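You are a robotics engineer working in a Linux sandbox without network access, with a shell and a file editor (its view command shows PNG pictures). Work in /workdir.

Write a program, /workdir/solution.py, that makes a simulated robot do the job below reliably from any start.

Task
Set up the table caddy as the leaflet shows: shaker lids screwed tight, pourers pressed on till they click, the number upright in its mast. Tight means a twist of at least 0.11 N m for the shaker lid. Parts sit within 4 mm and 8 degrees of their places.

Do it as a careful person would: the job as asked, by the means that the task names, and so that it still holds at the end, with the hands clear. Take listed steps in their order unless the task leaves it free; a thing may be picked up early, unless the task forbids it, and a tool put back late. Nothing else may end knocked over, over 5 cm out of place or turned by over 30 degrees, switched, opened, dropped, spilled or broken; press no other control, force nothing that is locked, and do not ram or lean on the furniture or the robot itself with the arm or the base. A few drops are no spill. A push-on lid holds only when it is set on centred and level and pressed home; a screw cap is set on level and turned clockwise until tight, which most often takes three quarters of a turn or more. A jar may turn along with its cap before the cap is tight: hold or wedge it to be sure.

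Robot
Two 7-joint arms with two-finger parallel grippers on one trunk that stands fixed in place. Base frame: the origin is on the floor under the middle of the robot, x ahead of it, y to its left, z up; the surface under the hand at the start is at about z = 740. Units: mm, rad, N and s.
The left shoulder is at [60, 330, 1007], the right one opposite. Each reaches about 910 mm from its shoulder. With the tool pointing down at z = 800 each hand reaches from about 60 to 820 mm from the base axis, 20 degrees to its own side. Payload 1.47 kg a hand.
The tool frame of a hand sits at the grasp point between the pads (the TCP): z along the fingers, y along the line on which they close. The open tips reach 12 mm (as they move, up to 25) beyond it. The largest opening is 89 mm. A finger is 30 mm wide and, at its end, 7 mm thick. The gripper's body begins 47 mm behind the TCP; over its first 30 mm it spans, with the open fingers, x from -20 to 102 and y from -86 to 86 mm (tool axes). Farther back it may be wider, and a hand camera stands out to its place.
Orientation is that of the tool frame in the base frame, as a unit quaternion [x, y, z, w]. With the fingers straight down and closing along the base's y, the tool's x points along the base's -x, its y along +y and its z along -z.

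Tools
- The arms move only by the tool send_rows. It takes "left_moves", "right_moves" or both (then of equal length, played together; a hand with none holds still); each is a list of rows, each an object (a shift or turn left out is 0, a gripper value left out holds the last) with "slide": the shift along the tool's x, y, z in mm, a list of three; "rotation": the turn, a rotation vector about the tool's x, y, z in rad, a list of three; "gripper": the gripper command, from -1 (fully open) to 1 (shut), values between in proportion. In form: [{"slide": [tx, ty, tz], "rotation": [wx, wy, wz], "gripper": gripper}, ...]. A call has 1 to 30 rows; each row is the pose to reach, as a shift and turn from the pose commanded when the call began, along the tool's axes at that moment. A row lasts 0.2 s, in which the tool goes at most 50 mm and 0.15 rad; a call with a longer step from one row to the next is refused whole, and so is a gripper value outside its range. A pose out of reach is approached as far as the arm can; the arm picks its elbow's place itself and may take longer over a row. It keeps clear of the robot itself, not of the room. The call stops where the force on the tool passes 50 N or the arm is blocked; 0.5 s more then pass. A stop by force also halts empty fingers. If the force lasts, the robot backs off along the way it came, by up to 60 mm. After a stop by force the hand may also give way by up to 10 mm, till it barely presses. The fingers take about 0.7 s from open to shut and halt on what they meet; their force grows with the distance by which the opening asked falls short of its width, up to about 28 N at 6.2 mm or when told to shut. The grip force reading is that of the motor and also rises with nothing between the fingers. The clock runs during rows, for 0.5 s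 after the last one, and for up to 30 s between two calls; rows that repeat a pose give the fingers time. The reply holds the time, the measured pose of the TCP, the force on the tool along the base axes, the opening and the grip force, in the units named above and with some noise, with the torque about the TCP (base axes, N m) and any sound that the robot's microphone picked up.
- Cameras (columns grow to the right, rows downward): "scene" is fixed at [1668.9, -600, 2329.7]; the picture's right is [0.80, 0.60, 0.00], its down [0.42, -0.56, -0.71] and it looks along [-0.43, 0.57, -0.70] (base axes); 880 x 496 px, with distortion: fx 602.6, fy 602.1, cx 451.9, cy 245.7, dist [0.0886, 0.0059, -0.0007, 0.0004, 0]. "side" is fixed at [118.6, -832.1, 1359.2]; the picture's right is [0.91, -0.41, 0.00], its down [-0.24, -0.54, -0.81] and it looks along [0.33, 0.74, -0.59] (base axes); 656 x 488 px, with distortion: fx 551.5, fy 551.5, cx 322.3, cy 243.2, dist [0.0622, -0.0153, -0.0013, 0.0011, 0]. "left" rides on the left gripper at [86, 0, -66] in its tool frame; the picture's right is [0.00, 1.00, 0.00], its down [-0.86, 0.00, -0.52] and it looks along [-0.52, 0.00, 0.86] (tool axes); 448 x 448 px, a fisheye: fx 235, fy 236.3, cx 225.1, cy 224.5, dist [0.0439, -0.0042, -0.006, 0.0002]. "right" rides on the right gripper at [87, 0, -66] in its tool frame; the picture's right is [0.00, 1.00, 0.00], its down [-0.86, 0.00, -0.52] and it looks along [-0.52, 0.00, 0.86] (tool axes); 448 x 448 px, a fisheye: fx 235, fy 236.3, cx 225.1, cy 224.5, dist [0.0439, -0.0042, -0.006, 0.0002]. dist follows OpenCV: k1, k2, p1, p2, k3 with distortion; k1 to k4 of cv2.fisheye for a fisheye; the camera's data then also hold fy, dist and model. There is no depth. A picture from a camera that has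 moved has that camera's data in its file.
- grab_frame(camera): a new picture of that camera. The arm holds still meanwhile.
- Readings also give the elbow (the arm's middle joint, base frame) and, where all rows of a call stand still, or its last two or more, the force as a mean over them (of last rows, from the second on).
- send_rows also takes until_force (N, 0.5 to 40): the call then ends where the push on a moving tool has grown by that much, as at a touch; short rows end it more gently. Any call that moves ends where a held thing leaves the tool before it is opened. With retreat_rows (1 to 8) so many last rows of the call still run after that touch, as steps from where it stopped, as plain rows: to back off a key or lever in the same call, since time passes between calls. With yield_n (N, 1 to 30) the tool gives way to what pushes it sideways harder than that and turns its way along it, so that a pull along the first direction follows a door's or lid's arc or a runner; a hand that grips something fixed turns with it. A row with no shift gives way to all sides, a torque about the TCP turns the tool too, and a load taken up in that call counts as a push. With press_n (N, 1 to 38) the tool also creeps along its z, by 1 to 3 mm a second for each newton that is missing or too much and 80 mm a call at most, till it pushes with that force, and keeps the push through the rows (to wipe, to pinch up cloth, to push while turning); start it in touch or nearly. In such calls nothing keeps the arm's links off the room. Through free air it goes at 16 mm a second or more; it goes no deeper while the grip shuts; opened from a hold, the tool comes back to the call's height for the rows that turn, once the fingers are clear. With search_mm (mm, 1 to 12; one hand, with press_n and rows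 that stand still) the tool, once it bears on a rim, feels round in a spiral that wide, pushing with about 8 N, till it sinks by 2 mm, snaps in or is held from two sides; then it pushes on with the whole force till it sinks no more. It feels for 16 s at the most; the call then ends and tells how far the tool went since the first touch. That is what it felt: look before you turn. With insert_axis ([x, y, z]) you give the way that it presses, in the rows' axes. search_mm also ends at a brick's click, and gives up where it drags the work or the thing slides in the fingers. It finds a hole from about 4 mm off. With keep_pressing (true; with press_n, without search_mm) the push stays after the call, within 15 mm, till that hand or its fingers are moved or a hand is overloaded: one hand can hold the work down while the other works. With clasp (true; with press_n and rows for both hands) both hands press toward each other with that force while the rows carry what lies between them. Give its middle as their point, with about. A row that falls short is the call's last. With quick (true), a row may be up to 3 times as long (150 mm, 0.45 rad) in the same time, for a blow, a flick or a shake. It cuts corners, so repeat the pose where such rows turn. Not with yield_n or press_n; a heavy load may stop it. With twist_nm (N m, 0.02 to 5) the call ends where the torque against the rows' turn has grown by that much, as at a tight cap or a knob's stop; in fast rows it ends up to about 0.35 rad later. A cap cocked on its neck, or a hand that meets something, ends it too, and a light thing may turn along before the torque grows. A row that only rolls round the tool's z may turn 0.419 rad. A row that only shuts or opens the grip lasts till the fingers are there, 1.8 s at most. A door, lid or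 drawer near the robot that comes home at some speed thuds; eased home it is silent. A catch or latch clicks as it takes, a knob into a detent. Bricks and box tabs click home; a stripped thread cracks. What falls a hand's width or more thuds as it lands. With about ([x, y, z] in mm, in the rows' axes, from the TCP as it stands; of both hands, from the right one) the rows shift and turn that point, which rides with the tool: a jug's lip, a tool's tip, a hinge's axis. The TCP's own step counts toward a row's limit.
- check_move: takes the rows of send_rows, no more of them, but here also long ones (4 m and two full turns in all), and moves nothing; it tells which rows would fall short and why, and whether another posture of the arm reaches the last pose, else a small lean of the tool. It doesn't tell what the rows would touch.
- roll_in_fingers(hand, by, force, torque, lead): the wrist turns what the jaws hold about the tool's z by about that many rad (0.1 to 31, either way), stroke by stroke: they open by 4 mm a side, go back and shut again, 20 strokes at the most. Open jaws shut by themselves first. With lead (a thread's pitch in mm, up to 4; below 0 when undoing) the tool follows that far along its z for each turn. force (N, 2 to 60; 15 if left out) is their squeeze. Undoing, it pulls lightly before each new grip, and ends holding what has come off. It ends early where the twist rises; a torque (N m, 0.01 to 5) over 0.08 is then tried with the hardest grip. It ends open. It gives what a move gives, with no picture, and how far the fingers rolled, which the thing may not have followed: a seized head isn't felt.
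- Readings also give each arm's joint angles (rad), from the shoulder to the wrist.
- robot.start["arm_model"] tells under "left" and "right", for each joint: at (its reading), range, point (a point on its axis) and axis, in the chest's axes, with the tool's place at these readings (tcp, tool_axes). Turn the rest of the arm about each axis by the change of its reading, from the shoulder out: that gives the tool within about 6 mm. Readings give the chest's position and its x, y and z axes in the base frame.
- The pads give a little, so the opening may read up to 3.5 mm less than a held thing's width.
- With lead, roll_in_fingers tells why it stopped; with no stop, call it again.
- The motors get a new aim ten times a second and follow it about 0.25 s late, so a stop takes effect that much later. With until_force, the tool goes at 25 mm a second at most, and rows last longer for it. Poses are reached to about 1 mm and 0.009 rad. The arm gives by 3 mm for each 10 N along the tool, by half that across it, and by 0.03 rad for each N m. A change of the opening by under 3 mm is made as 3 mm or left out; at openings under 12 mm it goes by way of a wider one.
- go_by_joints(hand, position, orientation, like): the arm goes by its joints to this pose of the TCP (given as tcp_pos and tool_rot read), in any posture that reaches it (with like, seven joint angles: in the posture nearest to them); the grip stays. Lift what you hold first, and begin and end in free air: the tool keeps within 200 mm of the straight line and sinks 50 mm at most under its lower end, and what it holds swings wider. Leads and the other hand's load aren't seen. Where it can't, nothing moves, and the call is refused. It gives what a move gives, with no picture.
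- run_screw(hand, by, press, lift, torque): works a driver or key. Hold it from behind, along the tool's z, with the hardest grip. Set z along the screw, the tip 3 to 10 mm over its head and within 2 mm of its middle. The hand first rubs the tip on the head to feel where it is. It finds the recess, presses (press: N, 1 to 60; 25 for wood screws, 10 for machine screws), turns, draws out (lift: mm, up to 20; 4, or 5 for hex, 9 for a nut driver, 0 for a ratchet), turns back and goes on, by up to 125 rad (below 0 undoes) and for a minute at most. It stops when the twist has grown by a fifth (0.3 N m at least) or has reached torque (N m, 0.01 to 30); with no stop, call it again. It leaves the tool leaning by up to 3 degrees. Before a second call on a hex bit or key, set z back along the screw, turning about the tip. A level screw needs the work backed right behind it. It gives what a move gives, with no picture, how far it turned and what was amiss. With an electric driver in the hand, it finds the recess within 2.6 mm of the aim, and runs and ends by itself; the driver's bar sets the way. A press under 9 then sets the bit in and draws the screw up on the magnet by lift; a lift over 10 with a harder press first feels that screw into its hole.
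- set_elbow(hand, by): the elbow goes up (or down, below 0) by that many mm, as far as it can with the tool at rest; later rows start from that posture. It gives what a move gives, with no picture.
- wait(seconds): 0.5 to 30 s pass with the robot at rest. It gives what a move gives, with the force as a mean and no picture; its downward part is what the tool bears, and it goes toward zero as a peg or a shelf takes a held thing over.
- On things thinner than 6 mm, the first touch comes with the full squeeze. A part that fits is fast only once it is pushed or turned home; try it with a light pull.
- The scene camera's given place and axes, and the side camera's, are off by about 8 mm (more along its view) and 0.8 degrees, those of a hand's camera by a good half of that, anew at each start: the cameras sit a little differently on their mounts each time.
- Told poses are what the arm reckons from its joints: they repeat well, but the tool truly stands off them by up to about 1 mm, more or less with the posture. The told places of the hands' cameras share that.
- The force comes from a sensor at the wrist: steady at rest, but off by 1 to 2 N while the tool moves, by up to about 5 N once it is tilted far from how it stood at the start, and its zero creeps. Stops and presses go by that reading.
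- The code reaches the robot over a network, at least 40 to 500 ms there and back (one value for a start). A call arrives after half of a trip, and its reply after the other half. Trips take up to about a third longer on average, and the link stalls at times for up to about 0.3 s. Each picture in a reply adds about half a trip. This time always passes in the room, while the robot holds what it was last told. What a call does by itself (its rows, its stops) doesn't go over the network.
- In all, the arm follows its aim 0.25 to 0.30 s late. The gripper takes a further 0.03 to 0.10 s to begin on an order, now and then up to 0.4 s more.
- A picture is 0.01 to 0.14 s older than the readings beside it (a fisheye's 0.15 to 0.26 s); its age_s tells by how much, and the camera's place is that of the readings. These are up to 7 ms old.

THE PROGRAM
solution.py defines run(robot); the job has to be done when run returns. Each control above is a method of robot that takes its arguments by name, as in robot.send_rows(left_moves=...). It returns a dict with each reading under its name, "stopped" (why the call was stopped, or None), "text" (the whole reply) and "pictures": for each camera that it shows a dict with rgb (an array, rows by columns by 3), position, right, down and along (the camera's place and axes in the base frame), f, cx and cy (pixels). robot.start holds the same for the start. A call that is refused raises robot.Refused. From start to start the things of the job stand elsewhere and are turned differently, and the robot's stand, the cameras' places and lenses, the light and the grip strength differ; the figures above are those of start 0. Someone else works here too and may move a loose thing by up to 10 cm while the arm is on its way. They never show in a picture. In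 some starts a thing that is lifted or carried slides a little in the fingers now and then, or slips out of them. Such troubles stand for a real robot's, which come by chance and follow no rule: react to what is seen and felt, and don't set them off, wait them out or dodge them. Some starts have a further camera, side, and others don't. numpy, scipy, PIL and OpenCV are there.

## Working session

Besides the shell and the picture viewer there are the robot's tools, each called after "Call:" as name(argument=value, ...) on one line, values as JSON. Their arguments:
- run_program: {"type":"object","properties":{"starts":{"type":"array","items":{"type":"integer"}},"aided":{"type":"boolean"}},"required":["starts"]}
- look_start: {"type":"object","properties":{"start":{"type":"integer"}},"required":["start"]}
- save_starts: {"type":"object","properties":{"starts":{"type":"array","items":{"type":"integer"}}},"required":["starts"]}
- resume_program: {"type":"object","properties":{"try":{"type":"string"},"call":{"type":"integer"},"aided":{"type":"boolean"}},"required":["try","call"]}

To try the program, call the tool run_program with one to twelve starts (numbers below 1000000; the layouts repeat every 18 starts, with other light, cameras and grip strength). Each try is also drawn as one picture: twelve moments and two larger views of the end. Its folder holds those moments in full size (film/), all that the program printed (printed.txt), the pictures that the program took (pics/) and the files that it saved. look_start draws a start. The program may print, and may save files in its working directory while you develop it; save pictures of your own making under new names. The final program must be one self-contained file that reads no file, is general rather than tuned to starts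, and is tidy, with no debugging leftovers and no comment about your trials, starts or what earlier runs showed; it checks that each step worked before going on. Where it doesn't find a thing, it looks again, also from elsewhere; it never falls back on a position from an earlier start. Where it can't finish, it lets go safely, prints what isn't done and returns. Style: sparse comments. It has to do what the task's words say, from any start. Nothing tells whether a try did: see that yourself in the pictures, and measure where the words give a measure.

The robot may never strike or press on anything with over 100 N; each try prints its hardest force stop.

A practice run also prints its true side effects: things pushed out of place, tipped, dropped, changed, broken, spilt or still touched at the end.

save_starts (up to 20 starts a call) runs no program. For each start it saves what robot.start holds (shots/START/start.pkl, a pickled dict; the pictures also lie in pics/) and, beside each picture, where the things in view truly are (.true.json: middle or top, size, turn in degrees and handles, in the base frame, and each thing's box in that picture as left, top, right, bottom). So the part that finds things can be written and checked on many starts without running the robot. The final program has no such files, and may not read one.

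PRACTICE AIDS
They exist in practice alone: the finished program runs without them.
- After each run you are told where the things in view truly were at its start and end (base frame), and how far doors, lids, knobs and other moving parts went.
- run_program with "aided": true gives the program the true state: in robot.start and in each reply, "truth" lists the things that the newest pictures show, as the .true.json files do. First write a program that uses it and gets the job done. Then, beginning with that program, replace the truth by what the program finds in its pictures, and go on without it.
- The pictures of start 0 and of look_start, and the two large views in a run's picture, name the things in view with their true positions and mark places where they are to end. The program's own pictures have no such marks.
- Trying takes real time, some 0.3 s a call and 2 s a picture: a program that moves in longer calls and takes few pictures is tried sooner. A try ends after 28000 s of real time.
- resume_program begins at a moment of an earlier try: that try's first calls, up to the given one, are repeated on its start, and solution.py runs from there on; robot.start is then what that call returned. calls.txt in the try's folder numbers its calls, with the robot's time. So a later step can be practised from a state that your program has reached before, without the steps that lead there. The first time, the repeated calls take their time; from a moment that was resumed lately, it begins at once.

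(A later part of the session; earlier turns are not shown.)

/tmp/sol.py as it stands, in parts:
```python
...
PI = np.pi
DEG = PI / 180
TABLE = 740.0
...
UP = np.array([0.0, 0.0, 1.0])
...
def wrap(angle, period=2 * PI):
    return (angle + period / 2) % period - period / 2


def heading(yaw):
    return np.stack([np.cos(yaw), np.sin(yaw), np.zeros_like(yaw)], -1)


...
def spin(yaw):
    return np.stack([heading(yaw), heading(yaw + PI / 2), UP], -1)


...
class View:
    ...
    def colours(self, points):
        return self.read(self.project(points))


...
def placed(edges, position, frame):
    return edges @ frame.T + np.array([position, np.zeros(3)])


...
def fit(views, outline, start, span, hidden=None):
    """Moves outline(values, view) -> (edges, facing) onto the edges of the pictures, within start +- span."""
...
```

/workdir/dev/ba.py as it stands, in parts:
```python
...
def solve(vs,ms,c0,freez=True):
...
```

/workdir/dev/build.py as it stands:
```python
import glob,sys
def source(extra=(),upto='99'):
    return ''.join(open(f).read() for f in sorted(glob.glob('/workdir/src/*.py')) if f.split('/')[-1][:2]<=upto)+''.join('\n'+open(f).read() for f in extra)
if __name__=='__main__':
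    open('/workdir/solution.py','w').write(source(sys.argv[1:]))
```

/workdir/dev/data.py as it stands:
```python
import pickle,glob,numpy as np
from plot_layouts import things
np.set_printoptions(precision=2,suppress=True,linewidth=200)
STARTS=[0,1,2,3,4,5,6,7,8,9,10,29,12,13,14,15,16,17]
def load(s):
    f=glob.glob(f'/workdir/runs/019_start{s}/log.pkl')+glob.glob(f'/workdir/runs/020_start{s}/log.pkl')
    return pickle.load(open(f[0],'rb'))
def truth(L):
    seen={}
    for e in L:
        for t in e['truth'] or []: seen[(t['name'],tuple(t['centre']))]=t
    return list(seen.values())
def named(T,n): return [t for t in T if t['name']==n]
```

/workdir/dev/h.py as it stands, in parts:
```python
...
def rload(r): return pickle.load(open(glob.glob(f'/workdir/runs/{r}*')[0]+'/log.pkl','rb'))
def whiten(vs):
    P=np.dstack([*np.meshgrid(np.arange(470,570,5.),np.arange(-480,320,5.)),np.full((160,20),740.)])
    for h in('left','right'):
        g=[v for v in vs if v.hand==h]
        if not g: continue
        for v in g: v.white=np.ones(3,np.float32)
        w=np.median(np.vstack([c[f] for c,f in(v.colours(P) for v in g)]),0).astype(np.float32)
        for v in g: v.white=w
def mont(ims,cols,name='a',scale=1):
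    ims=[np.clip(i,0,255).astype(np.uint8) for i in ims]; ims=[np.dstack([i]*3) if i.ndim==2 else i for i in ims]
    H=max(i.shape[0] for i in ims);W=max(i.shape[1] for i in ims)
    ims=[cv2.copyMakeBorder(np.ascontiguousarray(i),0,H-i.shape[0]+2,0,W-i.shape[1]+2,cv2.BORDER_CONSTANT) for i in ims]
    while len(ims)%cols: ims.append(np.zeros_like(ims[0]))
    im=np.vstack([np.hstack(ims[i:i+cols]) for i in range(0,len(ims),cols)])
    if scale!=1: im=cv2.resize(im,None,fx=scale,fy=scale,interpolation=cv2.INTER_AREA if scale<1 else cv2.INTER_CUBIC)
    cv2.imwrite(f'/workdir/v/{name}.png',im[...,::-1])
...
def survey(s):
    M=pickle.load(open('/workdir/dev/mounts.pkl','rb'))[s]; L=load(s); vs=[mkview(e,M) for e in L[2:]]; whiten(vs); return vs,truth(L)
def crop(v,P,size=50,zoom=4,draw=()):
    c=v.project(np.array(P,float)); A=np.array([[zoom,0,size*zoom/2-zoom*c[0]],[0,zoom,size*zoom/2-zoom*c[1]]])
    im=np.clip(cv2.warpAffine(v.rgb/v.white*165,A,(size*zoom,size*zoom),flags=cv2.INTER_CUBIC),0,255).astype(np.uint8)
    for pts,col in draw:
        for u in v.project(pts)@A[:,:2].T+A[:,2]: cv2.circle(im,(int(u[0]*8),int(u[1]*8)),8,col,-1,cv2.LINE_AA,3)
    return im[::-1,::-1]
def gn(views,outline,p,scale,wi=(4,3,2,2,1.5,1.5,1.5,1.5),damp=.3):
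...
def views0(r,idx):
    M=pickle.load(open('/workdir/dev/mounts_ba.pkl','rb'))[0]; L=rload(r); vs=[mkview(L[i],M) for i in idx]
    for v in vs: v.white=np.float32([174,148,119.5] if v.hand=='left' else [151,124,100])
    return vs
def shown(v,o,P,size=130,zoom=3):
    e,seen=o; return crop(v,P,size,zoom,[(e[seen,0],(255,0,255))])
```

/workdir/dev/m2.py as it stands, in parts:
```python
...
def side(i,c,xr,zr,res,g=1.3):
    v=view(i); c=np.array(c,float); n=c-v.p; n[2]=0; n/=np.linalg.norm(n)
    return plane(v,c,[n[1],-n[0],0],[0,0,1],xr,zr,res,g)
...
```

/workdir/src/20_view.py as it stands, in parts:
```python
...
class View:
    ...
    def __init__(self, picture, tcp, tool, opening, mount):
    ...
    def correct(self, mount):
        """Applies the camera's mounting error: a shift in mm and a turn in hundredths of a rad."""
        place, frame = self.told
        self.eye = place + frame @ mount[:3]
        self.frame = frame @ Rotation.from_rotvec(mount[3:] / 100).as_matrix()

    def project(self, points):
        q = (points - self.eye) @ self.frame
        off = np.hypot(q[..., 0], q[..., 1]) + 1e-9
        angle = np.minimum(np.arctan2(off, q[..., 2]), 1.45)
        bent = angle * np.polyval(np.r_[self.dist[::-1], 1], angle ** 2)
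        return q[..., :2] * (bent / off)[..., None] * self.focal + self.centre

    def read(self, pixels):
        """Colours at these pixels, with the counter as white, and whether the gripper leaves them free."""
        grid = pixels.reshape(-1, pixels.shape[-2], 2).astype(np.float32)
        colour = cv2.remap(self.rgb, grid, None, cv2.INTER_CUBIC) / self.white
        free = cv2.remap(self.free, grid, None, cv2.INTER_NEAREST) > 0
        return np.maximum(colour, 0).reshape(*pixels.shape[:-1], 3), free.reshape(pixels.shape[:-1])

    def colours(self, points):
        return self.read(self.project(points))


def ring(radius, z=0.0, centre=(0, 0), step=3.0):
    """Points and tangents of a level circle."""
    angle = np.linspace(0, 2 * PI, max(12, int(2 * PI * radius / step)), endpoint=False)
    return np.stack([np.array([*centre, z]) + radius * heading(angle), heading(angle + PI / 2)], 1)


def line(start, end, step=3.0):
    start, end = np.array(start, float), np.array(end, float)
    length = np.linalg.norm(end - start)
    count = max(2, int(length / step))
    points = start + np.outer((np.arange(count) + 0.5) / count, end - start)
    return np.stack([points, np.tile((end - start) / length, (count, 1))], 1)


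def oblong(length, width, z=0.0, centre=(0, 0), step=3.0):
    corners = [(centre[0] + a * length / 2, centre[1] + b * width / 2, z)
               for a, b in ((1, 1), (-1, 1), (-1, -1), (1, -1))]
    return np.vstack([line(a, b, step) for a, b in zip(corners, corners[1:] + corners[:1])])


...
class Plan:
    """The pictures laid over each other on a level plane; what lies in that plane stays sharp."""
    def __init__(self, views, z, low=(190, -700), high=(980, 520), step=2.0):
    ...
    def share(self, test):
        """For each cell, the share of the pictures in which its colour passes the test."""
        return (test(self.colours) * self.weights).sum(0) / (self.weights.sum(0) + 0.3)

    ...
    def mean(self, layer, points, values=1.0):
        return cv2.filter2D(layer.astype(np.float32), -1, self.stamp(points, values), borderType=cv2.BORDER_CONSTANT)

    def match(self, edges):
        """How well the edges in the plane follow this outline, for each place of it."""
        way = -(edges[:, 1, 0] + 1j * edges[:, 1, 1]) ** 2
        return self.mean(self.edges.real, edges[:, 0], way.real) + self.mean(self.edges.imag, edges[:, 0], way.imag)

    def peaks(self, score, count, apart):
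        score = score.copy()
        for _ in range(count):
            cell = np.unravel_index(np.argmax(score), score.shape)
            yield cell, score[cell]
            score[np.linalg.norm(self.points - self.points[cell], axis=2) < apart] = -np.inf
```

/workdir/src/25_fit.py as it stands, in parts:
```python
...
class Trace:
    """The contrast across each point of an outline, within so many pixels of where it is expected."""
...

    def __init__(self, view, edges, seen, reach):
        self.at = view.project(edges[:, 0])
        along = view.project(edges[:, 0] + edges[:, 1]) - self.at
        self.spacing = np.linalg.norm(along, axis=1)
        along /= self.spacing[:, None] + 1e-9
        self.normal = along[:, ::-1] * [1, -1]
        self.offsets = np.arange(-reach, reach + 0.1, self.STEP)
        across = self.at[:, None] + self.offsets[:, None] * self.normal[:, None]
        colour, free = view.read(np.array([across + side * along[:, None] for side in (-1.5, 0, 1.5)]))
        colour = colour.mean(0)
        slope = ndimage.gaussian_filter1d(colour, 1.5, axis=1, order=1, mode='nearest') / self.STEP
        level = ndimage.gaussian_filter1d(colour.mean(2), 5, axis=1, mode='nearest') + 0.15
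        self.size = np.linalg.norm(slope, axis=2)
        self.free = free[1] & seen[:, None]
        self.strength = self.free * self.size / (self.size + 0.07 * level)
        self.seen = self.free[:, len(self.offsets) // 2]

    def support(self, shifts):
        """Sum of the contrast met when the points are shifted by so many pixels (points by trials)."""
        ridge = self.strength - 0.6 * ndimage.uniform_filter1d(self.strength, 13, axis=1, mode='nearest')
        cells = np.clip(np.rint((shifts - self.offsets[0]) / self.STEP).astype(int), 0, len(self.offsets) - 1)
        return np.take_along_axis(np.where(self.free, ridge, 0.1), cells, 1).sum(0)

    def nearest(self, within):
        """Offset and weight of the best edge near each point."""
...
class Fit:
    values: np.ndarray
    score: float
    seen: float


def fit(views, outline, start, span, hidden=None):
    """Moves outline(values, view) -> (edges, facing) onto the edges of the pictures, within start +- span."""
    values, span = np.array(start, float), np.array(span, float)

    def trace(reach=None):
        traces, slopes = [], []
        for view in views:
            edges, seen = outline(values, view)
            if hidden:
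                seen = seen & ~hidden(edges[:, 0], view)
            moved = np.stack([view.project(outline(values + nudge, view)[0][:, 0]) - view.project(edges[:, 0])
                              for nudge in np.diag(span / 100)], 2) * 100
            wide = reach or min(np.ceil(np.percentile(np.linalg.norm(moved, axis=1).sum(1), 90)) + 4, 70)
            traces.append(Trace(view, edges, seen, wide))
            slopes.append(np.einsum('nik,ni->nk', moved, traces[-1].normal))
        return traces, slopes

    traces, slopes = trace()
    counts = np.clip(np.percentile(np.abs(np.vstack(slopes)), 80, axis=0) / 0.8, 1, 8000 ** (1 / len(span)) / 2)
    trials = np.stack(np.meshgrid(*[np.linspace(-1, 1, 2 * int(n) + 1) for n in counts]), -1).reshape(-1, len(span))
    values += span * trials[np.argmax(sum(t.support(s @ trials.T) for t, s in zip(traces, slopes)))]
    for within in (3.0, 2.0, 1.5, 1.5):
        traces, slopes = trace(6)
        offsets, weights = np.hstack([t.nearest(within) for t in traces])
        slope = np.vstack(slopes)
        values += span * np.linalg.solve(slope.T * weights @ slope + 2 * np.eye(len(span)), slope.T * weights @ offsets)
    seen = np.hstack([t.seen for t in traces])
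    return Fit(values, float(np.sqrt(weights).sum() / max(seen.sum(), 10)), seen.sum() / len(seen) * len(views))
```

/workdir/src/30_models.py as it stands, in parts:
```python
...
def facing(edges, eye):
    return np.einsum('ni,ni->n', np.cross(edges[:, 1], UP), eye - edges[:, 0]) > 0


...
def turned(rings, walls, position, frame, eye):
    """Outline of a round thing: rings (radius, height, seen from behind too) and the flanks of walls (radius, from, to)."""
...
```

View /workdir/v/a.png

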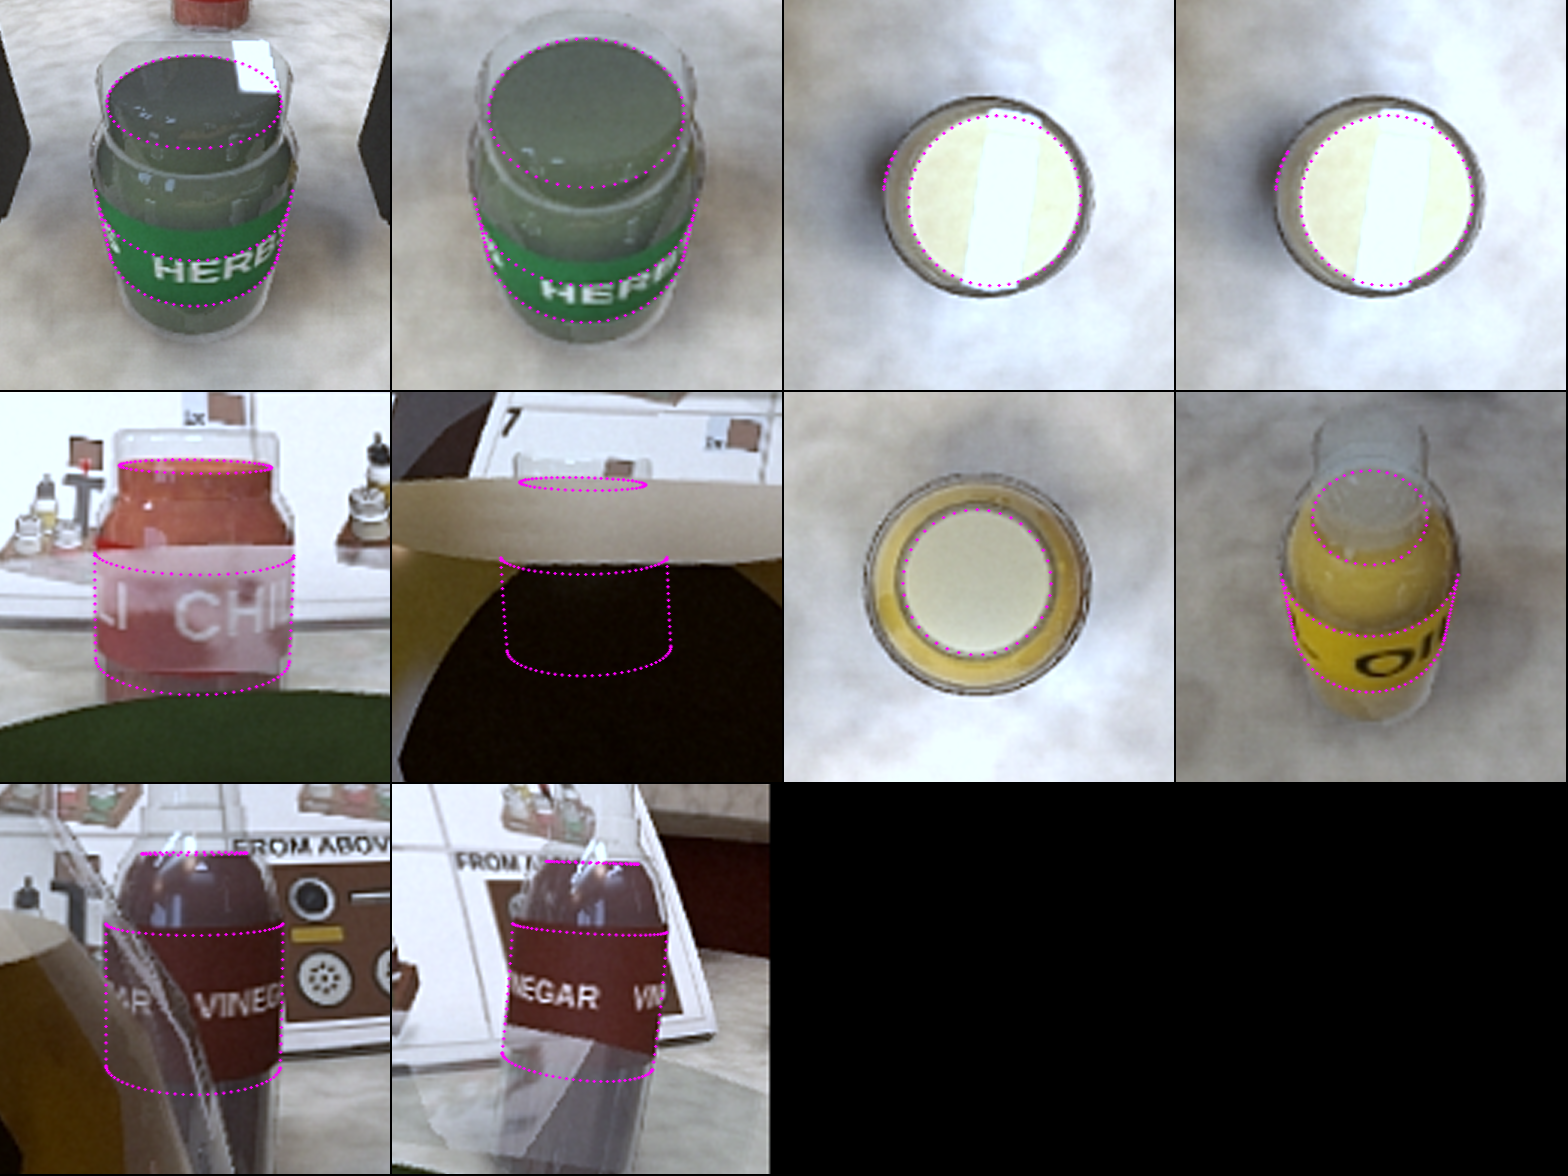

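```bash
cd /workdir/dev && python3 - <<'E'
from h import *
T=truth(load(0))
vs=views0('004',range(0,21))+views0('005',[10,11])
def rg(r,z,n,whole,pos,eye,c=(0,0),F=np.eye(3)):
    a=np.linspace(0,2*PI,n,endpoint=False); e=np.stack([np.array([*c,z])+r*heading(a),heading(a+PI/2)],1); f=facing(e,(eye-pos)@F); return placed(e,pos,F),(f if whole>0 else ~f if whole<0 else f|True)
cat=lambda parts:(np.vstack([a for a,b in parts]),np.hstack([b for a,b in parts]))
ims=[]
for t in named(T,'shaker lid'):
    c=np.array(t['centre'],float); g=[v for v in vs if np.linalg.norm(v.eye-c)<250 and v.colours(c[None,None]+[[[0,0,9]]])[1].all()]
    def ol(p,v):
        pos=np.r_[p[:2],740]
        return cat([rg(p[3],p[9],10,0,pos,v.eye)]+[rg(p[3],p[4],10,0,pos,v.eye,p[5]*heading(p[2]+k*PI/4)[:2]) for k in range(8)]+[rg(p[6],p[7],60,-1,pos,v.eye),rg(p[8],0,60,1,pos,v.eye)])
    p0=np.array([*c[:2],0,2.3,18,11,23,15.5,23.5,18.])
    f=fit(g,lambda q,v:ol(np.r_[q,p0[3:]],v),p0[:3],(2,2,PI/8)); p0[:3]=f.values
    p,r=gn(g,ol,p0,[1,1,.05]+[1]*7,wi=(2,2,2,1.5,1.5,1.5)); print(len(g),p[:2]-c[:2],np.degrees(p[2]),t['yaw'],p[3:],round(r,2))
    g.sort(key=lambda v:np.linalg.norm(v.eye-c)); ims+=[shown(v,ol(p,v),c,100,3) for v in g[:2]]
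for t in named(T,'pourer'):
    c=np.array(t['centre'],float); g=[v for v in vs if np.linalg.norm(v.eye-c)<250 and v.colours(c[None,None])[1].all()]; g.sort(key=lambda v:np.linalg.norm(v.eye-c))
    def ol(p,v):
        a=heading(p[2]); F=np.stack([np.cross(UP,a),UP,a],1); pos=np.r_[p[:2],755]
        return turned([(15,-8,True),(15,8,True)],[(15,-8,8),(2.5,16,34)],pos,F,v.eye)
    y=np.radians(t['yaw']); p=np.r_[c[:2]-13*heading(y)[:2],y]
    ims+=[shown(v,ol(p,v),c,100,3) for v in g[:3]]
mont(ims,4)
E
```

```text
2 [ 0.14 -0.47] 10.069662182205684 -35.0 [ 2.28 18.29 10.53 22.43 15.69 23.56 18.27] 0.27Traceback (most recent call last):
  File "<stdin>", line 14, in <module>
  File "/tmp/sol.py", line 245, in fit
    counts = np.clip(np.percentile(np.abs(np.vstack(slopes)), 80, axis=0) / 0.8, 1, 8000 ** (1 / len(span)) / 2)
                                          ~~~~~~~~~^^^^^^^^
    return _nx.concatenate(arrs, 0, dtype=dtype, casting=casting)
           ~~~~~~~~~~~~~~~^^^^^^^^^^^^^^^^^^^^^^^^^^^^^^^^^^^^^^^
ValueError: need at least one array to concatenate
```

View /workdir/v/a.png

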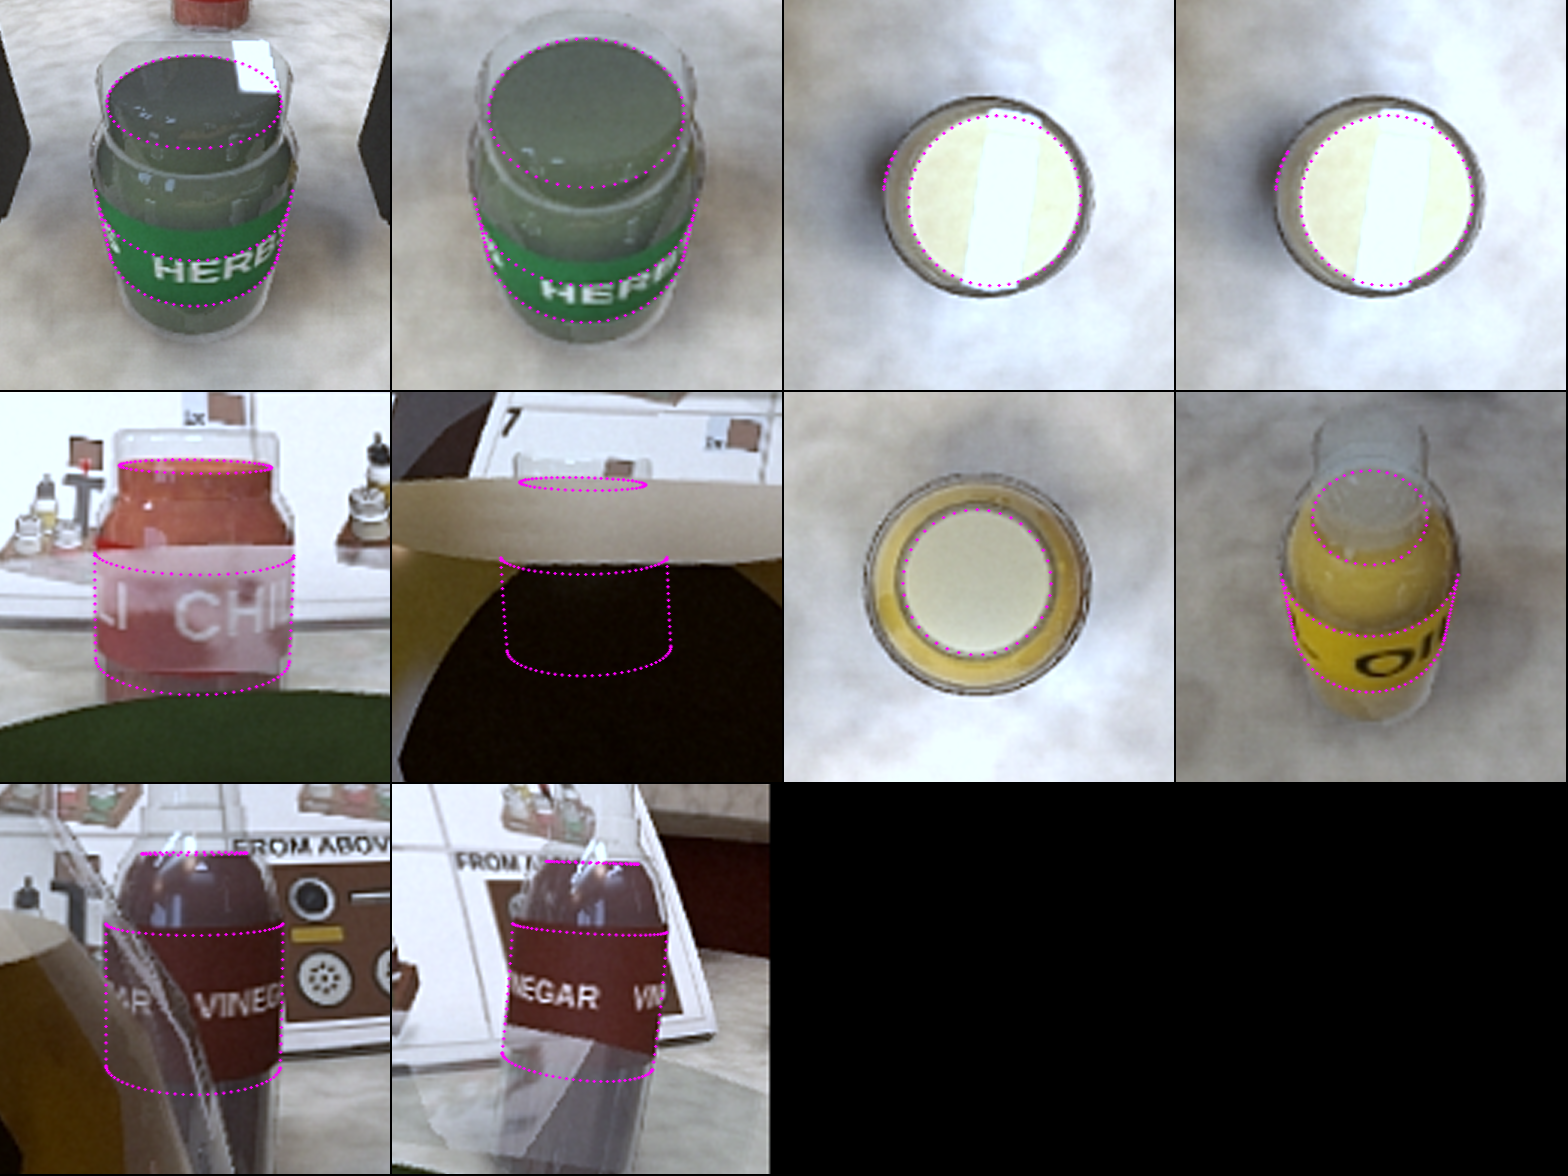

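```bash
cd /workdir/dev && cat >> h.py <<'E'
def rg(r,z,n,whole,pos,eye,c=(0,0),F=np.eye(3)):
    a=np.linspace(0,2*PI,n,endpoint=False); e=np.stack([np.array([*c,z])+r*heading(a),heading(a+PI/2)],1); f=facing(e,(eye-pos)@F); return placed(e,pos,F),(f if whole>0 else ~f if whole<0 else f|True)
cat=lambda parts:(np.vstack([a for a,b in parts]),np.hstack([b for a,b in parts]))
E
python3 - <<'E'
from h import *
T=truth(load(0))
vs=views0('004',range(0,23))+views0('010',[5,6]); ims=[]
for t in named(T,'pourer'):
    c=np.array(t['centre'],float); g=[v for v in vs if np.linalg.norm(v.eye-c)<250 and v.colours(c[None,None])[1].all()]; g.sort(key=lambda v:np.linalg.norm(v.eye-c))
    def ol(p,v):
        a=heading(p[2]); F=np.stack([np.cross(UP,a),UP,a],1); pos=np.r_[p[:2],755]
        return turned([(15,-8,True),(15,8,True)],[(15,-8,8),(2.5,16,34)],pos,F,v.eye)
    y=np.radians(t['yaw']); p=np.r_[c[:2]-13*heading(y)[:2],y]
    ims+=[shown(v,ol(p,v),c,130,3) for v in g[:4]]
mont(ims,4)
E
```

```text
(no output)
```

View /workdir/v/a.png

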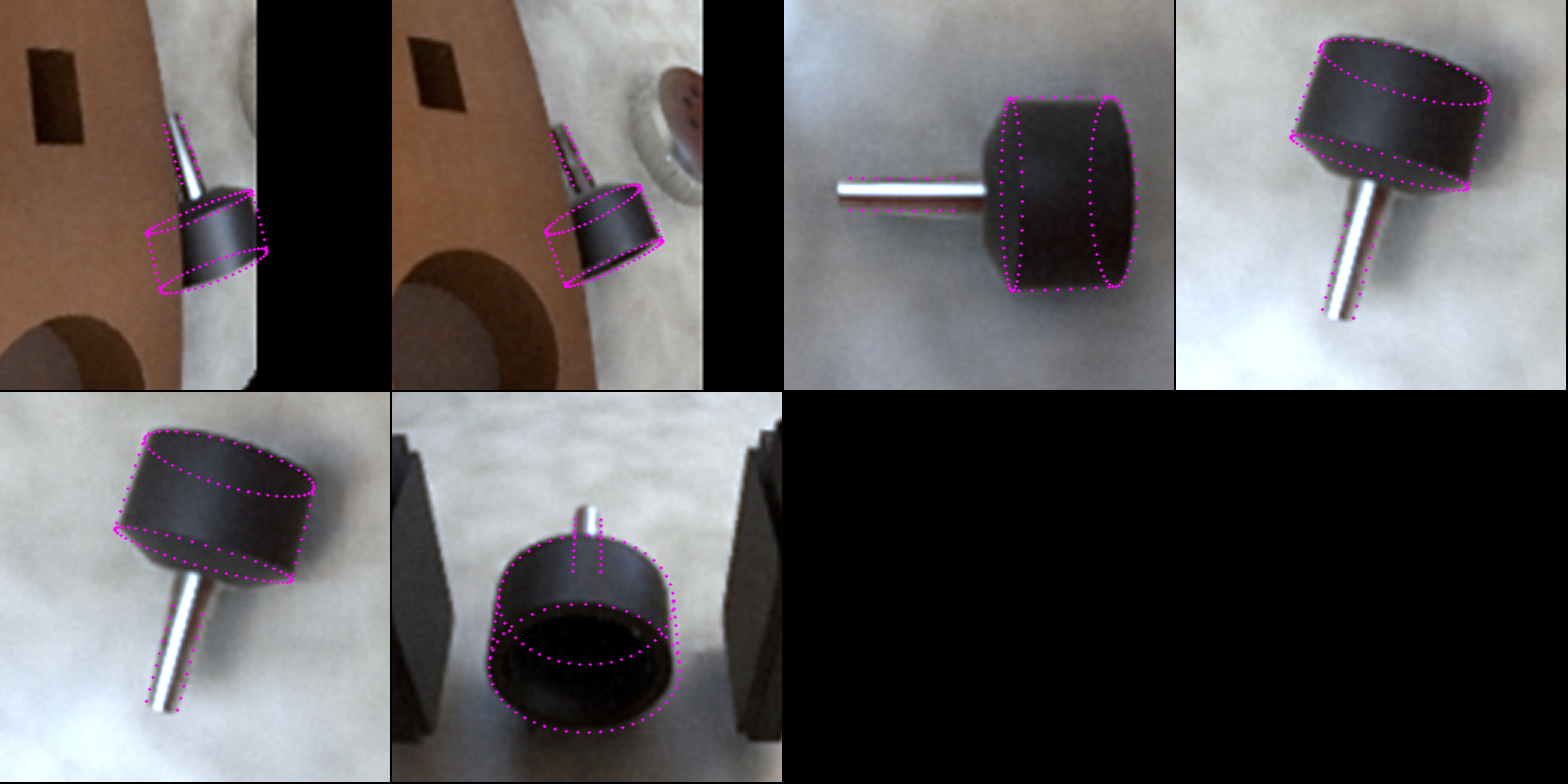

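```bash
cd /workdir && python3 - <<'E'
s=open('src/20_view.py').read()
s=s.replace('''    def colours(self, points):
        return self.read(self.project(points))
''','''    def colours(self, points):
        return self.read(self.project(points))

    def counter_colours(self):
        x, y = np.meshgrid(*[np.arange(-240, 241, 12.0) + middle for middle in self.eye[:2] - 50 * self.tool[:2, 0]])
        colour, free = self.colours(np.dstack([x, y, np.full_like(x, TABLE)]))
        colour = colour[free] * self.white if free.any() else self.rgb.reshape(-1, 3)
        low, high = np.percentile(colour.sum(1), (50, 85))
        return colour[(colour.sum(1) >= low) & (colour.sum(1) <= high)]

    def balance(self, tint):
        self.white = (tint * np.median(self.counter_colours() / tint)).astype(np.float32)
''')
open('src/20_view.py','w').write(s)
s=open('src/25_fit.py').read()
i=s.index('def fit(')
s=s[:i]+'''def fit(views, shape, pose, start, span, hidden=None):
    """Moves a shape, standing at pose(values), onto the edges of the pictures, within start +- span."""
    values, span = np.array(start, float), np.array(span, float)

    def trace(reach=None):
        position, frame = pose(values)
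        nudged = [pose(values + nudge) for nudge in np.diag(span / 100)]
        traces, slopes = [], []
        for view in views:
            local = shape((view.eye - position) @ frame)
            edges = placed(local, position, frame)
            moved = np.stack([view.project(p + local[:, 0] @ f.T) - view.project(edges[:, 0]) for p, f in nudged], 2) * 100
            wide = reach or min(np.ceil(np.percentile(np.linalg.norm(moved, axis=1).sum(1), 90)) + 4, 70)
            traces.append(Trace(view, edges, wide, hidden))
            slopes.append(np.einsum('nik,ni->nk', moved, traces[-1].normal))
        return traces, slopes

    traces, slopes = trace()
    counts = np.clip(np.percentile(np.abs(np.vstack(slopes)), 85, axis=0) / 0.7, 1, 12000 ** (1 / len(span)) / 2)
    trials = np.stack(np.meshgrid(*[np.linspace(-1, 1, 2 * int(n) + 1) for n in counts]), -1).reshape(-1, len(span))
    values += span * trials[np.argmax(sum(t.support(s @ trials.T) for t, s in zip(traces, slopes)))]
    for within in (3.0, 2.0, 1.5, 1.5):
        traces, slopes = trace(6)
        offsets, weights = np.hstack([t.nearest(within) for t in traces])
        slope = np.vstack(slopes)
        values += span * np.linalg.solve(slope.T * weights @ slope + 2 * np.eye(len(span)), slope.T * weights @ offsets)
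    seen = np.hstack([t.seen for t in traces])
    return Fit(values, np.sqrt(weights).sum() / max(seen.sum(), 15), seen.mean() * len(views), *pose(values))
'''
s=s.replace("    seen: float\n","    seen: float\n    position: np.ndarray\n    frame: np.ndarray\n")
s=s.replace("def __init__(self, view, edges, seen, reach):","def __init__(self, view, edges, reach, hidden=None):")
s=s.replace("self.free = free[1] & seen[:, None]","self.free = free[1] & ~hidden(edges[:, 0], view)[:, None] if hidden else free[1]")
s=s.replace("""        self.spacing = np.linalg.norm(along, axis=1)
        along /= self.spacing[:, None] + 1e-9
""","""        along /= np.linalg.norm(along, axis=1, keepdims=True) + 1e-9
""")
open('src/25_fit.py','w').write(s)
E
cat > src/30_models.py <<'E'


# ---------------------------------------------------------------- shapes, each as the edges seen from an eye

CADDY_TOP = TABLE + 32
WELL_FLOOR = TABLE + 8
HOLDER_FLOOR = TABLE + 5
WELLS = {'cheese': (-68, -35), 'chili': (0, -35), 'herbs': (68, -35), 'oil': (-68, 37), 'vinegar': (68, 37)}
SHAKERS, CRUETS = ('cheese', 'chili', 'herbs'), ('oil', 'vinegar')
SOCKET = (0, 37)
CADDY_RIM = np.vstack([oblong(210, 140, 32, step=5), oblong(21, 13, 32, SOCKET)]
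                      + [ring(25 if jar in SHAKERS else 22, 32, well, 4) for jar, well in WELLS.items()])
LID_HOLES = [(0, 0)] + [tuple(10.5 * heading(k * PI / 4)[:2]) for k in range(8)]


def facing(edges, eye, side=1):
    return edges[side * np.einsum('ni,ni->n', np.cross(edges[:, 1], UP), eye - edges[:, 0]) > 0]


def silhouette(corners, eye, step=2.0):
    """Outline of the convex body with these corners."""
    rays = corners - eye
    along = rays.mean(0) / np.linalg.norm(rays.mean(0))
    across = np.linalg.svd(along[None])[2][1:]
    order = cv2.convexHull((rays @ across.T / (rays @ along)[:, None]).astype(np.float32), returnPoints=False)[:, 0]
    return np.vstack([line(a, b, step) for a, b in zip(corners[order], corners[np.roll(order, -1)])])


def round_body(*profile):
    return np.vstack([ring(radius, z)[:, 0] for radius, z in profile])


def block(length, width, low, high):
    return np.array([(a * length / 2, b * width / 2, z) for a in (-1, 1) for b in (-1, 1) for z in (low, high)])


def flanks(profile, eye):
    edges = silhouette(round_body(*profile), eye)
    return edges[np.abs(edges[:, 1, 2]) > 0.3]


def caddy_shape(eye):
    return np.vstack([CADDY_RIM, facing(oblong(210, 140, step=10), eye)])


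def shaker_shape(eye):
    return np.vstack([ring(18.3, 66.4, step=1.5), facing(ring(24.1, 46), eye), facing(ring(24.1, 22.2), eye),
                      flanks([(24.1, 22), (24.1, 46)], eye)])


def cruet_shape(eye):
    return np.vstack([ring(12.4, 83, step=1.5), facing(ring(21.1, 66.4), eye), facing(ring(21.1, 32.1), eye),
                      flanks([(21.1, 32), (21.1, 66)], eye)] + [facing(ring(21, 71), eye, -1)] * int(eye[2] > 83 + 2 * np.hypot(*eye[:2])))


def lid_shape(eye):
    return np.vstack([ring(2.3, 18.3, hole) for hole in LID_HOLES] + [silhouette(round_body((23.5, 0), (23.5, 13), (22, 16), (15, 18)), eye, 3)])


def pourer_shape(eye):
    return np.vstack([silhouette(round_body((14.8, 0), (14.8, 16), (10, 20)), eye), flanks([(2.6, 24), (1.9, 42)], eye)])


def mast_shape(eye):
    post = silhouette(block(20, 12, 17, 123), eye, 4)
    return np.vstack([silhouette(block(68, 12, 123, 141), eye), post[np.abs(post[:, 1, 2]) > 0.5]])


def card_shape(eye):
    return np.vstack([silhouette(block(60, 3, 17, 62), eye)])


def holder_shape(eye):
    return np.vstack([oblong(160, 50, 22, step=4), facing(oblong(160, 50, step=8), eye)])


def standing(z, yaw=0.0):
    return lambda v: (np.array([v[0], v[1], z]), spin(v[2] if len(v) > 2 else yaw))


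def lying(values):
    """A pourer on its side: the place of its cap and the way of its spout."""
    spout = heading(values[2])
    return np.array([values[0], values[1], TABLE + 15]) - 8 * spout, np.stack([-UP, np.cross(spout, -UP), spout], 1)
E
cat > src/35_find.py <<'E'


# ---------------------------------------------------------------- finding things

def redness(colour):
    return np.log((colour[..., 0] + 0.05) / (colour[..., 1] + 0.05))


def yellowness(colour):
    return np.log((colour[..., 1] + 0.05) / (colour[..., 2] + 0.05))


def black(colour):
    return (colour.max(-1) < 0.45) & (np.abs(redness(colour)) < 0.2)


def nearest_views(views, point, count=5):
    """The closest pictures that show a point."""
    point = np.array(point, float)
    shown = [view for view in views if view.colours(point[None])[1].all()] or views
    return sorted(shown, key=lambda view: np.linalg.norm((view.eye - point) * [1, 1, 0.5]))[:count]


def find_caddy(views):
    plan = Plan(views, CADDY_TOP, (200, -400), (950, 400), 3.0)
    wood = plan.share(lambda c: (redness(c) > 0.12) & (redness(c) < 0.6) & (yellowness(c) > 0))
    yellow = plan.share(lambda c: yellowness(c) > 0.4)
    inside = np.vstack([oblong(210 - 2 * k, 140 - 2 * k)[:, 0] for k in (5, 15, 30)])
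    outside, tag = oblong(245, 175)[:, 0], line((-88, 4, 0), (-48, 4, 0))[:, 0]
    yaws = np.arange(0, 360, 3) * DEG
    scores = np.array([plan.match(CADDY_RIM @ turn.T) + 0.15 * plan.mean(yellow, tag @ turn.T)
                       + 0.4 * (plan.mean(wood, inside @ turn.T) - plan.mean(wood, outside @ turn.T))
                       for turn in map(spin, yaws)])
    (cell, score), = plan.peaks(scores.max(0), 1, 0)
    return np.r_[plan.points[cell][:2], yaws[scores.argmax(0)[cell]]], score


def calibrate(views, caddy):
    """One camera's mounting error from its pictures of the caddy, with the caddy's place and each picture's misfit."""
    mount, pose = np.zeros(6), standing(TABLE)
    for view in views:
        view.correct(mount)
    places = [fit([view], caddy_shape, pose, caddy, (18, 18, 3 * DEG)).values for view in views]
    for within in (3.0, 2.0, 1.5):
        marks = []
        for view, (position, frame) in zip(views, map(pose, places)):
            local = caddy_shape((view.eye - position) @ frame)
            trace = Trace(view, placed(local, position, frame), 6)
            offsets, weights = trace.nearest(within)
            marks.append((local[:, 0], trace.at + offsets[:, None] * trace.normal, trace.normal * np.sqrt(weights)[:, None]))

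        def misfits(values):
            position, frame = pose(values[:3])
            for view, (points, pixels, normals) in zip(views, marks):
                view.correct(values[3:])
                yield ((view.project(position + points @ frame.T) - pixels) * normals).sum(1)

        solved = least_squares(lambda v: np.hstack([*misfits(v), v[3:] / [8, 8, 8, 1.4, 1.4, 1.4]]),
                               np.r_[caddy, mount], loss='soft_l1', f_scale=0.2, x_scale=[1, 1, 0.01] + [1] * 6).x
        caddy, mount = solved[:3], solved[3:]
        left_over = [np.sqrt((m ** 2).sum() / max((mark[2] ** 2).sum(), 1)) for m, mark in zip(misfits(solved), marks)]
        places = [caddy] * len(views)
    return mount, caddy, left_over


def jar_colour(views, foot, cruet):
    """Median colour of a jar's side."""
    samples = []
    for view in views:
        points = np.vstack([facing(ring(*at), view.eye - foot)[:, 0] for at in (((20, 38), (20, 60), (17, 74)) if cruet else ((23, 26), (23, 42), (21, 52)))])
        colour, free = view.colours(foot + np.vstack([points, 60 * UP]))
        samples.append(colour[free])
    samples = np.vstack(samples)
    return np.median(samples, 0) if len(samples) else np.ones(3)
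E
cd dev && python3 - <<'E'
s=open('h.py').read()
i=s.index('def whiten');j=s.index('def mont')
s=s[:i]+'''def whiten(vs):
    for h in('left','right'):
        g=[v for v in vs if v.hand==h]
        if not g: continue
        c=np.vstack([v.counter_colours() for v in g]); tint=np.median(c/c.mean(1,keepdims=True),0)
        for v in g: v.balance(tint)
'''+s[j:]
s=s.replace("for v in vs: v.white=np.float32([174,148,119.5] if v.hand=='left' else [151,124,100])","for v in vs: v.balance(np.float32([174,148,119.5] if v.hand=='left' else [151,124,100]))")
s+='''def drawn(v,shape,pos,F,size=130,zoom=3,c=None):
    e=placed(shape((v.eye-pos)@F),pos,F); return crop(v,e[:,0].mean(0) if c is None else c,size,zoom,[(e[:,0],(255,0,255))])
'''
open('h.py','w').write(s)
E
cat > t_jar.py <<'E'
from h import *
rows=[]
for s in STARTS:
    vs,T=survey(s); t0=time.time()
    p=Plan(vs,TABLE+66.4); p2=Plan(vs,TABLE+83)
    J=[t for t in T if t['name'].endswith(('shaker','cruet'))]
    for cruet,sc in((0,p.match(ring(18.3))),(1,(p.match(ring(21.1))+p2.match(ring(12.4)))/2)):
        o=[]
        for cell,v in p.peaks(sc,8,30):
            xy=p.points[cell][:2]; g=nearest_views(vs,[*xy,790]); f=fit(g,cruet_shape if cruet else shaker_shape,standing(TABLE),xy,(6,6))
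            d=[np.linalg.norm(f.values-t['centre'][:2]) for t in J]; n=J[np.argmin(d)]['name'] if min(d)<20 else '-'
            c=jar_colour(g,f.position,cruet); rows.append((s,cruet,n,min(d),v,f.score,f.seen,redness(c),yellowness(c),c.mean()))
pickle.dump(rows,open('/tmp/rows.pkl','wb'))
for cruet in(0,1):
    for n in sorted(set(r[2] for r in rows)):
        R=np.array([r[3:] for r in rows if r[1]==cruet and r[2]==n])
        if len(R): print(cruet,'%-14s'%n,len(R),'min',R.min(0),'max',R.max(0))
E
time python3 t_jar.py
```

```text
0 -              54 min [71.04  0.26  0.19  1.3  -0.03 -0.08  0.36] max [498.73   0.38   0.39   5.     0.34   0.36   1.16]
0 cheese shaker  18 min [0.4  0.63 0.49 4.53 0.02 0.04 0.6 ] max [2.06 0.83 0.65 5.   0.07 0.14 0.82]
0 chili shaker   18 min [0.15 0.6  0.5  4.54 0.39 0.03 0.38] max [1.79 0.7  0.64 5.   0.56 0.2  0.47]
0 herb shaker    18 min [ 0.19  0.45  0.45  4.69 -0.22  0.18  0.3 ] max [ 1.41  0.66  0.65  5.   -0.13  0.42  0.49]
0 oil cruet      18 min [3.06 0.34 0.25 3.   0.06 0.18 0.49] max [8.06 0.45 0.42 5.   0.16 0.83 0.64]
0 vinegar cruet  18 min [ 0.69  0.32  0.21  4.75  0.06 -0.01  0.42] max [7.16 0.49 0.42 5.   0.18 0.07 0.53]
1 -              54 min [59.52  0.21  0.18  2.   -0.04 -0.12  0.3 ] max [480.73   0.28   0.4    5.     0.3    0.23   1.28]
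1 cheese shaker  18 min [0.45 0.3  0.32 4.28 0.   0.08 0.74] max [4.48 0.42 0.41 5.   0.05 0.2  0.97]
1 chili shaker   18 min [2.92 0.29 0.25 4.45 0.31 0.06 0.49] max [5.2  0.42 0.42 5.   0.41 0.13 0.62]
1 herb shaker    18 min [ 2.45  0.28  0.31  4.58 -0.17  0.14  0.43] max [ 4.65  0.41  0.48  5.   -0.09  0.21  0.56]
1 oil cruet      18 min [0.19 0.32 0.4  3.   0.1  0.5  0.47] max [2.52 0.58 0.65 5.   0.18 0.86 0.69]
1 vinegar cruet  18 min [0.14 0.35 0.52 4.69 0.18 0.03 0.22] max [1.54 0.57 0.69 5.   0.46 0.23 0.36]
real	0m43.047s
user	0m43.026s
sys	0m0.804s
```

```bash
cd /workdir && cat >> src/35_find.py <<'E'


def hole_depth(views, found):
    """How much darker a lid's holes are than the metal between them."""
    holes = np.array([(*hole, 18.3) for hole in LID_HOLES])
    around = holes + 4.2 * heading(np.arange(6) * PI / 3)[:, None]
    depths = []
    for view in views:
        colour, free = view.colours(found.position + np.vstack([holes[None], around]) @ found.frame.T)
        shade = np.log(colour.mean(2) + 0.1)
        depths += list((np.percentile(shade[1:], 30, axis=0) - shade[0])[free.all(0)])
    return np.percentile(depths, 35) if len(depths) > 5 else 0.0


def darkness(views, points):
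    seen = [black(colour)[free] for colour, free in (view.colours(points) for view in views)]
    return np.hstack(seen).sum() / max(sum(map(len, seen)), 1)
E
cd dev && cat > t_lid.py <<'E'
from h import *
rows=[]
for s in STARTS:
    vs,T=survey(s)
    p=Plan(vs,TABLE+15)
    J=named(T,'shaker lid')
    def near(xy): 
        d=[np.linalg.norm(xy-np.array(t['centre'][:2])) for t in T]; return T[np.argmin(d)]['name'] if min(d)<45 else '-',min(d)
    for cell,v in p.peaks(p.match(ring(22.7)),16,30):
        xy=p.points[cell][:2]; g=nearest_views(vs,[*xy,758],3); f=fit(g,lid_shape,standing(TABLE),(*xy,0),(4,4,PI/8))
        n,d=near(f.values[:2]); rows.append((s,0,n,d,v,f.score,f.seen,hole_depth(g,f),0))
    dark=p.share(black); disc=np.vstack([ring(r)[:,0] for r in(2,5,8)])
    for cell,v in p.peaks(p.mean(dark,disc)-p.mean(dark,ring(26)[:,0]),6,30):
        xy=p.points[cell][:2]; g=nearest_views(vs,[*xy,755],4)
        fs=[fit(g,pourer_shape,lying,(*xy,y),(5,5,PI/8)) for y in np.arange(8)*PI/4]; fs.sort(key=lambda f:-f.score); f=fs[0]
        n,d=near(f.values[:2]+13*heading(f.values[2])[:2]); e=0
        if n=='pourer': t=min(named(T,n),key=lambda t:np.linalg.norm(xy-t['centre'][:2])); e=np.degrees(wrap(f.values[2]-np.radians(t['yaw'])))
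        other=max([q.score for q in fs if abs(wrap(q.values[2]-f.values[2]))>.6])
        rows.append((s,1,n,d,v,f.score,f.seen,other,e))
for k in(0,1):
    for n in sorted(set(r[2] for r in rows)):
        R=np.array([r[3:] for r in rows if r[1]==k and r[2]==n])
        if len(R): print(k,'%-14s'%n,len(R),'min',R.min(0),'max',R.max(0))
for r in rows:
    if (r[1]==0 and r[2]=='shaker lid' and(r[3]>2.2 or r[7]<.12)) or (r[1]==1 and r[2]=='pourer' and (r[3]>2.5 or abs(r[8])>5 or r[5]-r[7]<.08)): print(r[:3],np.array(r[3:]))
E
time python3 t_lid.py
```

```text
0 -              75 min [69.9   0.29  0.19  2.71 -0.42  0.  ] max [131.07   0.58   0.38   3.    -0.03   0.  ]
0 cheese shaker  6 min [ 9.87  0.3   0.22  3.   -0.05  0.  ] max [19.7   0.34  0.25  3.   -0.01  0.  ]
0 chili shaker   18 min [ 0.38  0.32  0.23  3.   -0.11  0.  ] max [ 8.16  0.49  0.33  3.   -0.01  0.  ]
0 herb shaker    18 min [ 0.78  0.33  0.24  2.7  -0.17  0.  ] max [ 5.56  0.46  0.39  3.   -0.01  0.  ]
0 oil cruet      17 min [ 3.52  0.27  0.22  3.   -0.09  0.  ] max [ 8.58  0.4   0.31  3.   -0.02  0.  ]
0 portion collar 10 min [12.66  0.27  0.21  2.54 -0.3   0.  ] max [17.86  0.31  0.28  3.   -0.05  0.  ]
0 pourer         34 min [ 1.53  0.27  0.22  2.61 -0.32  0.  ] max [25.98  0.44  0.32  3.   -0.04  0.  ]
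0 pump knob      18 min [ 4.07  0.64  0.21  3.   -0.1   0.  ] max [ 6.72  0.75  0.27  3.   -0.04  0.  ]
0 shaker lid     54 min [ 0.15  0.5   0.35  2.62 -0.31  0.  ] max [2.82 0.69 0.67 3.   0.77 0.  ]
0 spout head     3 min [33.97  0.3   0.24  3.   -0.19  0.  ] max [40.35  0.35  0.31  3.   -0.12  0.  ]
0 table caddy    18 min [33.47  0.46  0.24  3.   -0.06  0.  ] max [35.85  0.58  0.36  3.   -0.03  0.  ]
0 vinegar cruet  17 min [ 2.47  0.3   0.24  3.   -0.22  0.  ] max [13.47  0.39  0.37  3.   -0.02  0.  ]
1 -              41 min [45.92  0.5   0.17  0.56  0.17  0.  ] max [332.5    0.91   0.56   4.     0.56   0.  ]
1 number mast    16 min [9.03 0.54 0.25 3.92 0.23 0.  ] max [24.93  0.74  0.35  4.    0.35  0.  ]
1 pourer         36 min [ 0.23  0.62  0.51  3.09  0.41 -5.4 ] max [2.33 0.93 0.77 4.   0.68 6.53]
1 shaker lid     2 min [5.73 0.56 0.34 3.66 0.34 0.  ] max [13.36  0.66  0.41  4.    0.39  0.  ]
1 spout head     12 min [22.4   0.85  0.5   3.    0.45  0.  ] max [39.81  0.9   0.62  4.    0.55  0.  ]
1 vinegar cruet  1 min [4.74 0.62 0.34 4.   0.31 0.  ] max [4.74 0.62 0.34 4.   0.31 0.  ]
(2, 1, 'pourer') [ 1.01  0.92  0.62  4.    0.47 -5.4 ]
(3, 0, 'shaker lid') [2.57 0.65 0.56 3.   0.16 0.  ]
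(6, 0, 'shaker lid') [ 1.62  0.66  0.59  3.   -0.31  0.  ]
(10, 0, 'shaker lid') [2.29 0.64 0.44 3.   0.06 0.  ]
(10, 0, 'shaker lid') [2.82 0.58 0.42 3.   0.13 0.  ]
(10, 0, 'shaker lid') [1.86 0.56 0.35 3.   0.04 0.  ]
(10, 1, 'pourer') [2.01 0.67 0.55 4.   0.43 6.53]
(29, 0, 'shaker lid') [ 0.51  0.55  0.47  3.   -0.16  0.  ]
(29, 1, 'pourer') [ 1.34  0.86  0.62  4.    0.5  -5.24]
(12, 1, 'pourer') [1.09 0.9  0.75 3.8  0.68 1.74]
(15, 0, 'shaker lid') [ 0.81  0.55  0.58  3.   -0.25  0.  ]
(16, 1, 'pourer') [ 0.9   0.86  0.71  3.09  0.66 -3.06]
(17, 0, 'shaker lid') [ 0.89  0.63  0.55  2.95 -0.29  0.  ]
real	1m4.105s
user	1m4.198s
sys	0m0.507s
```

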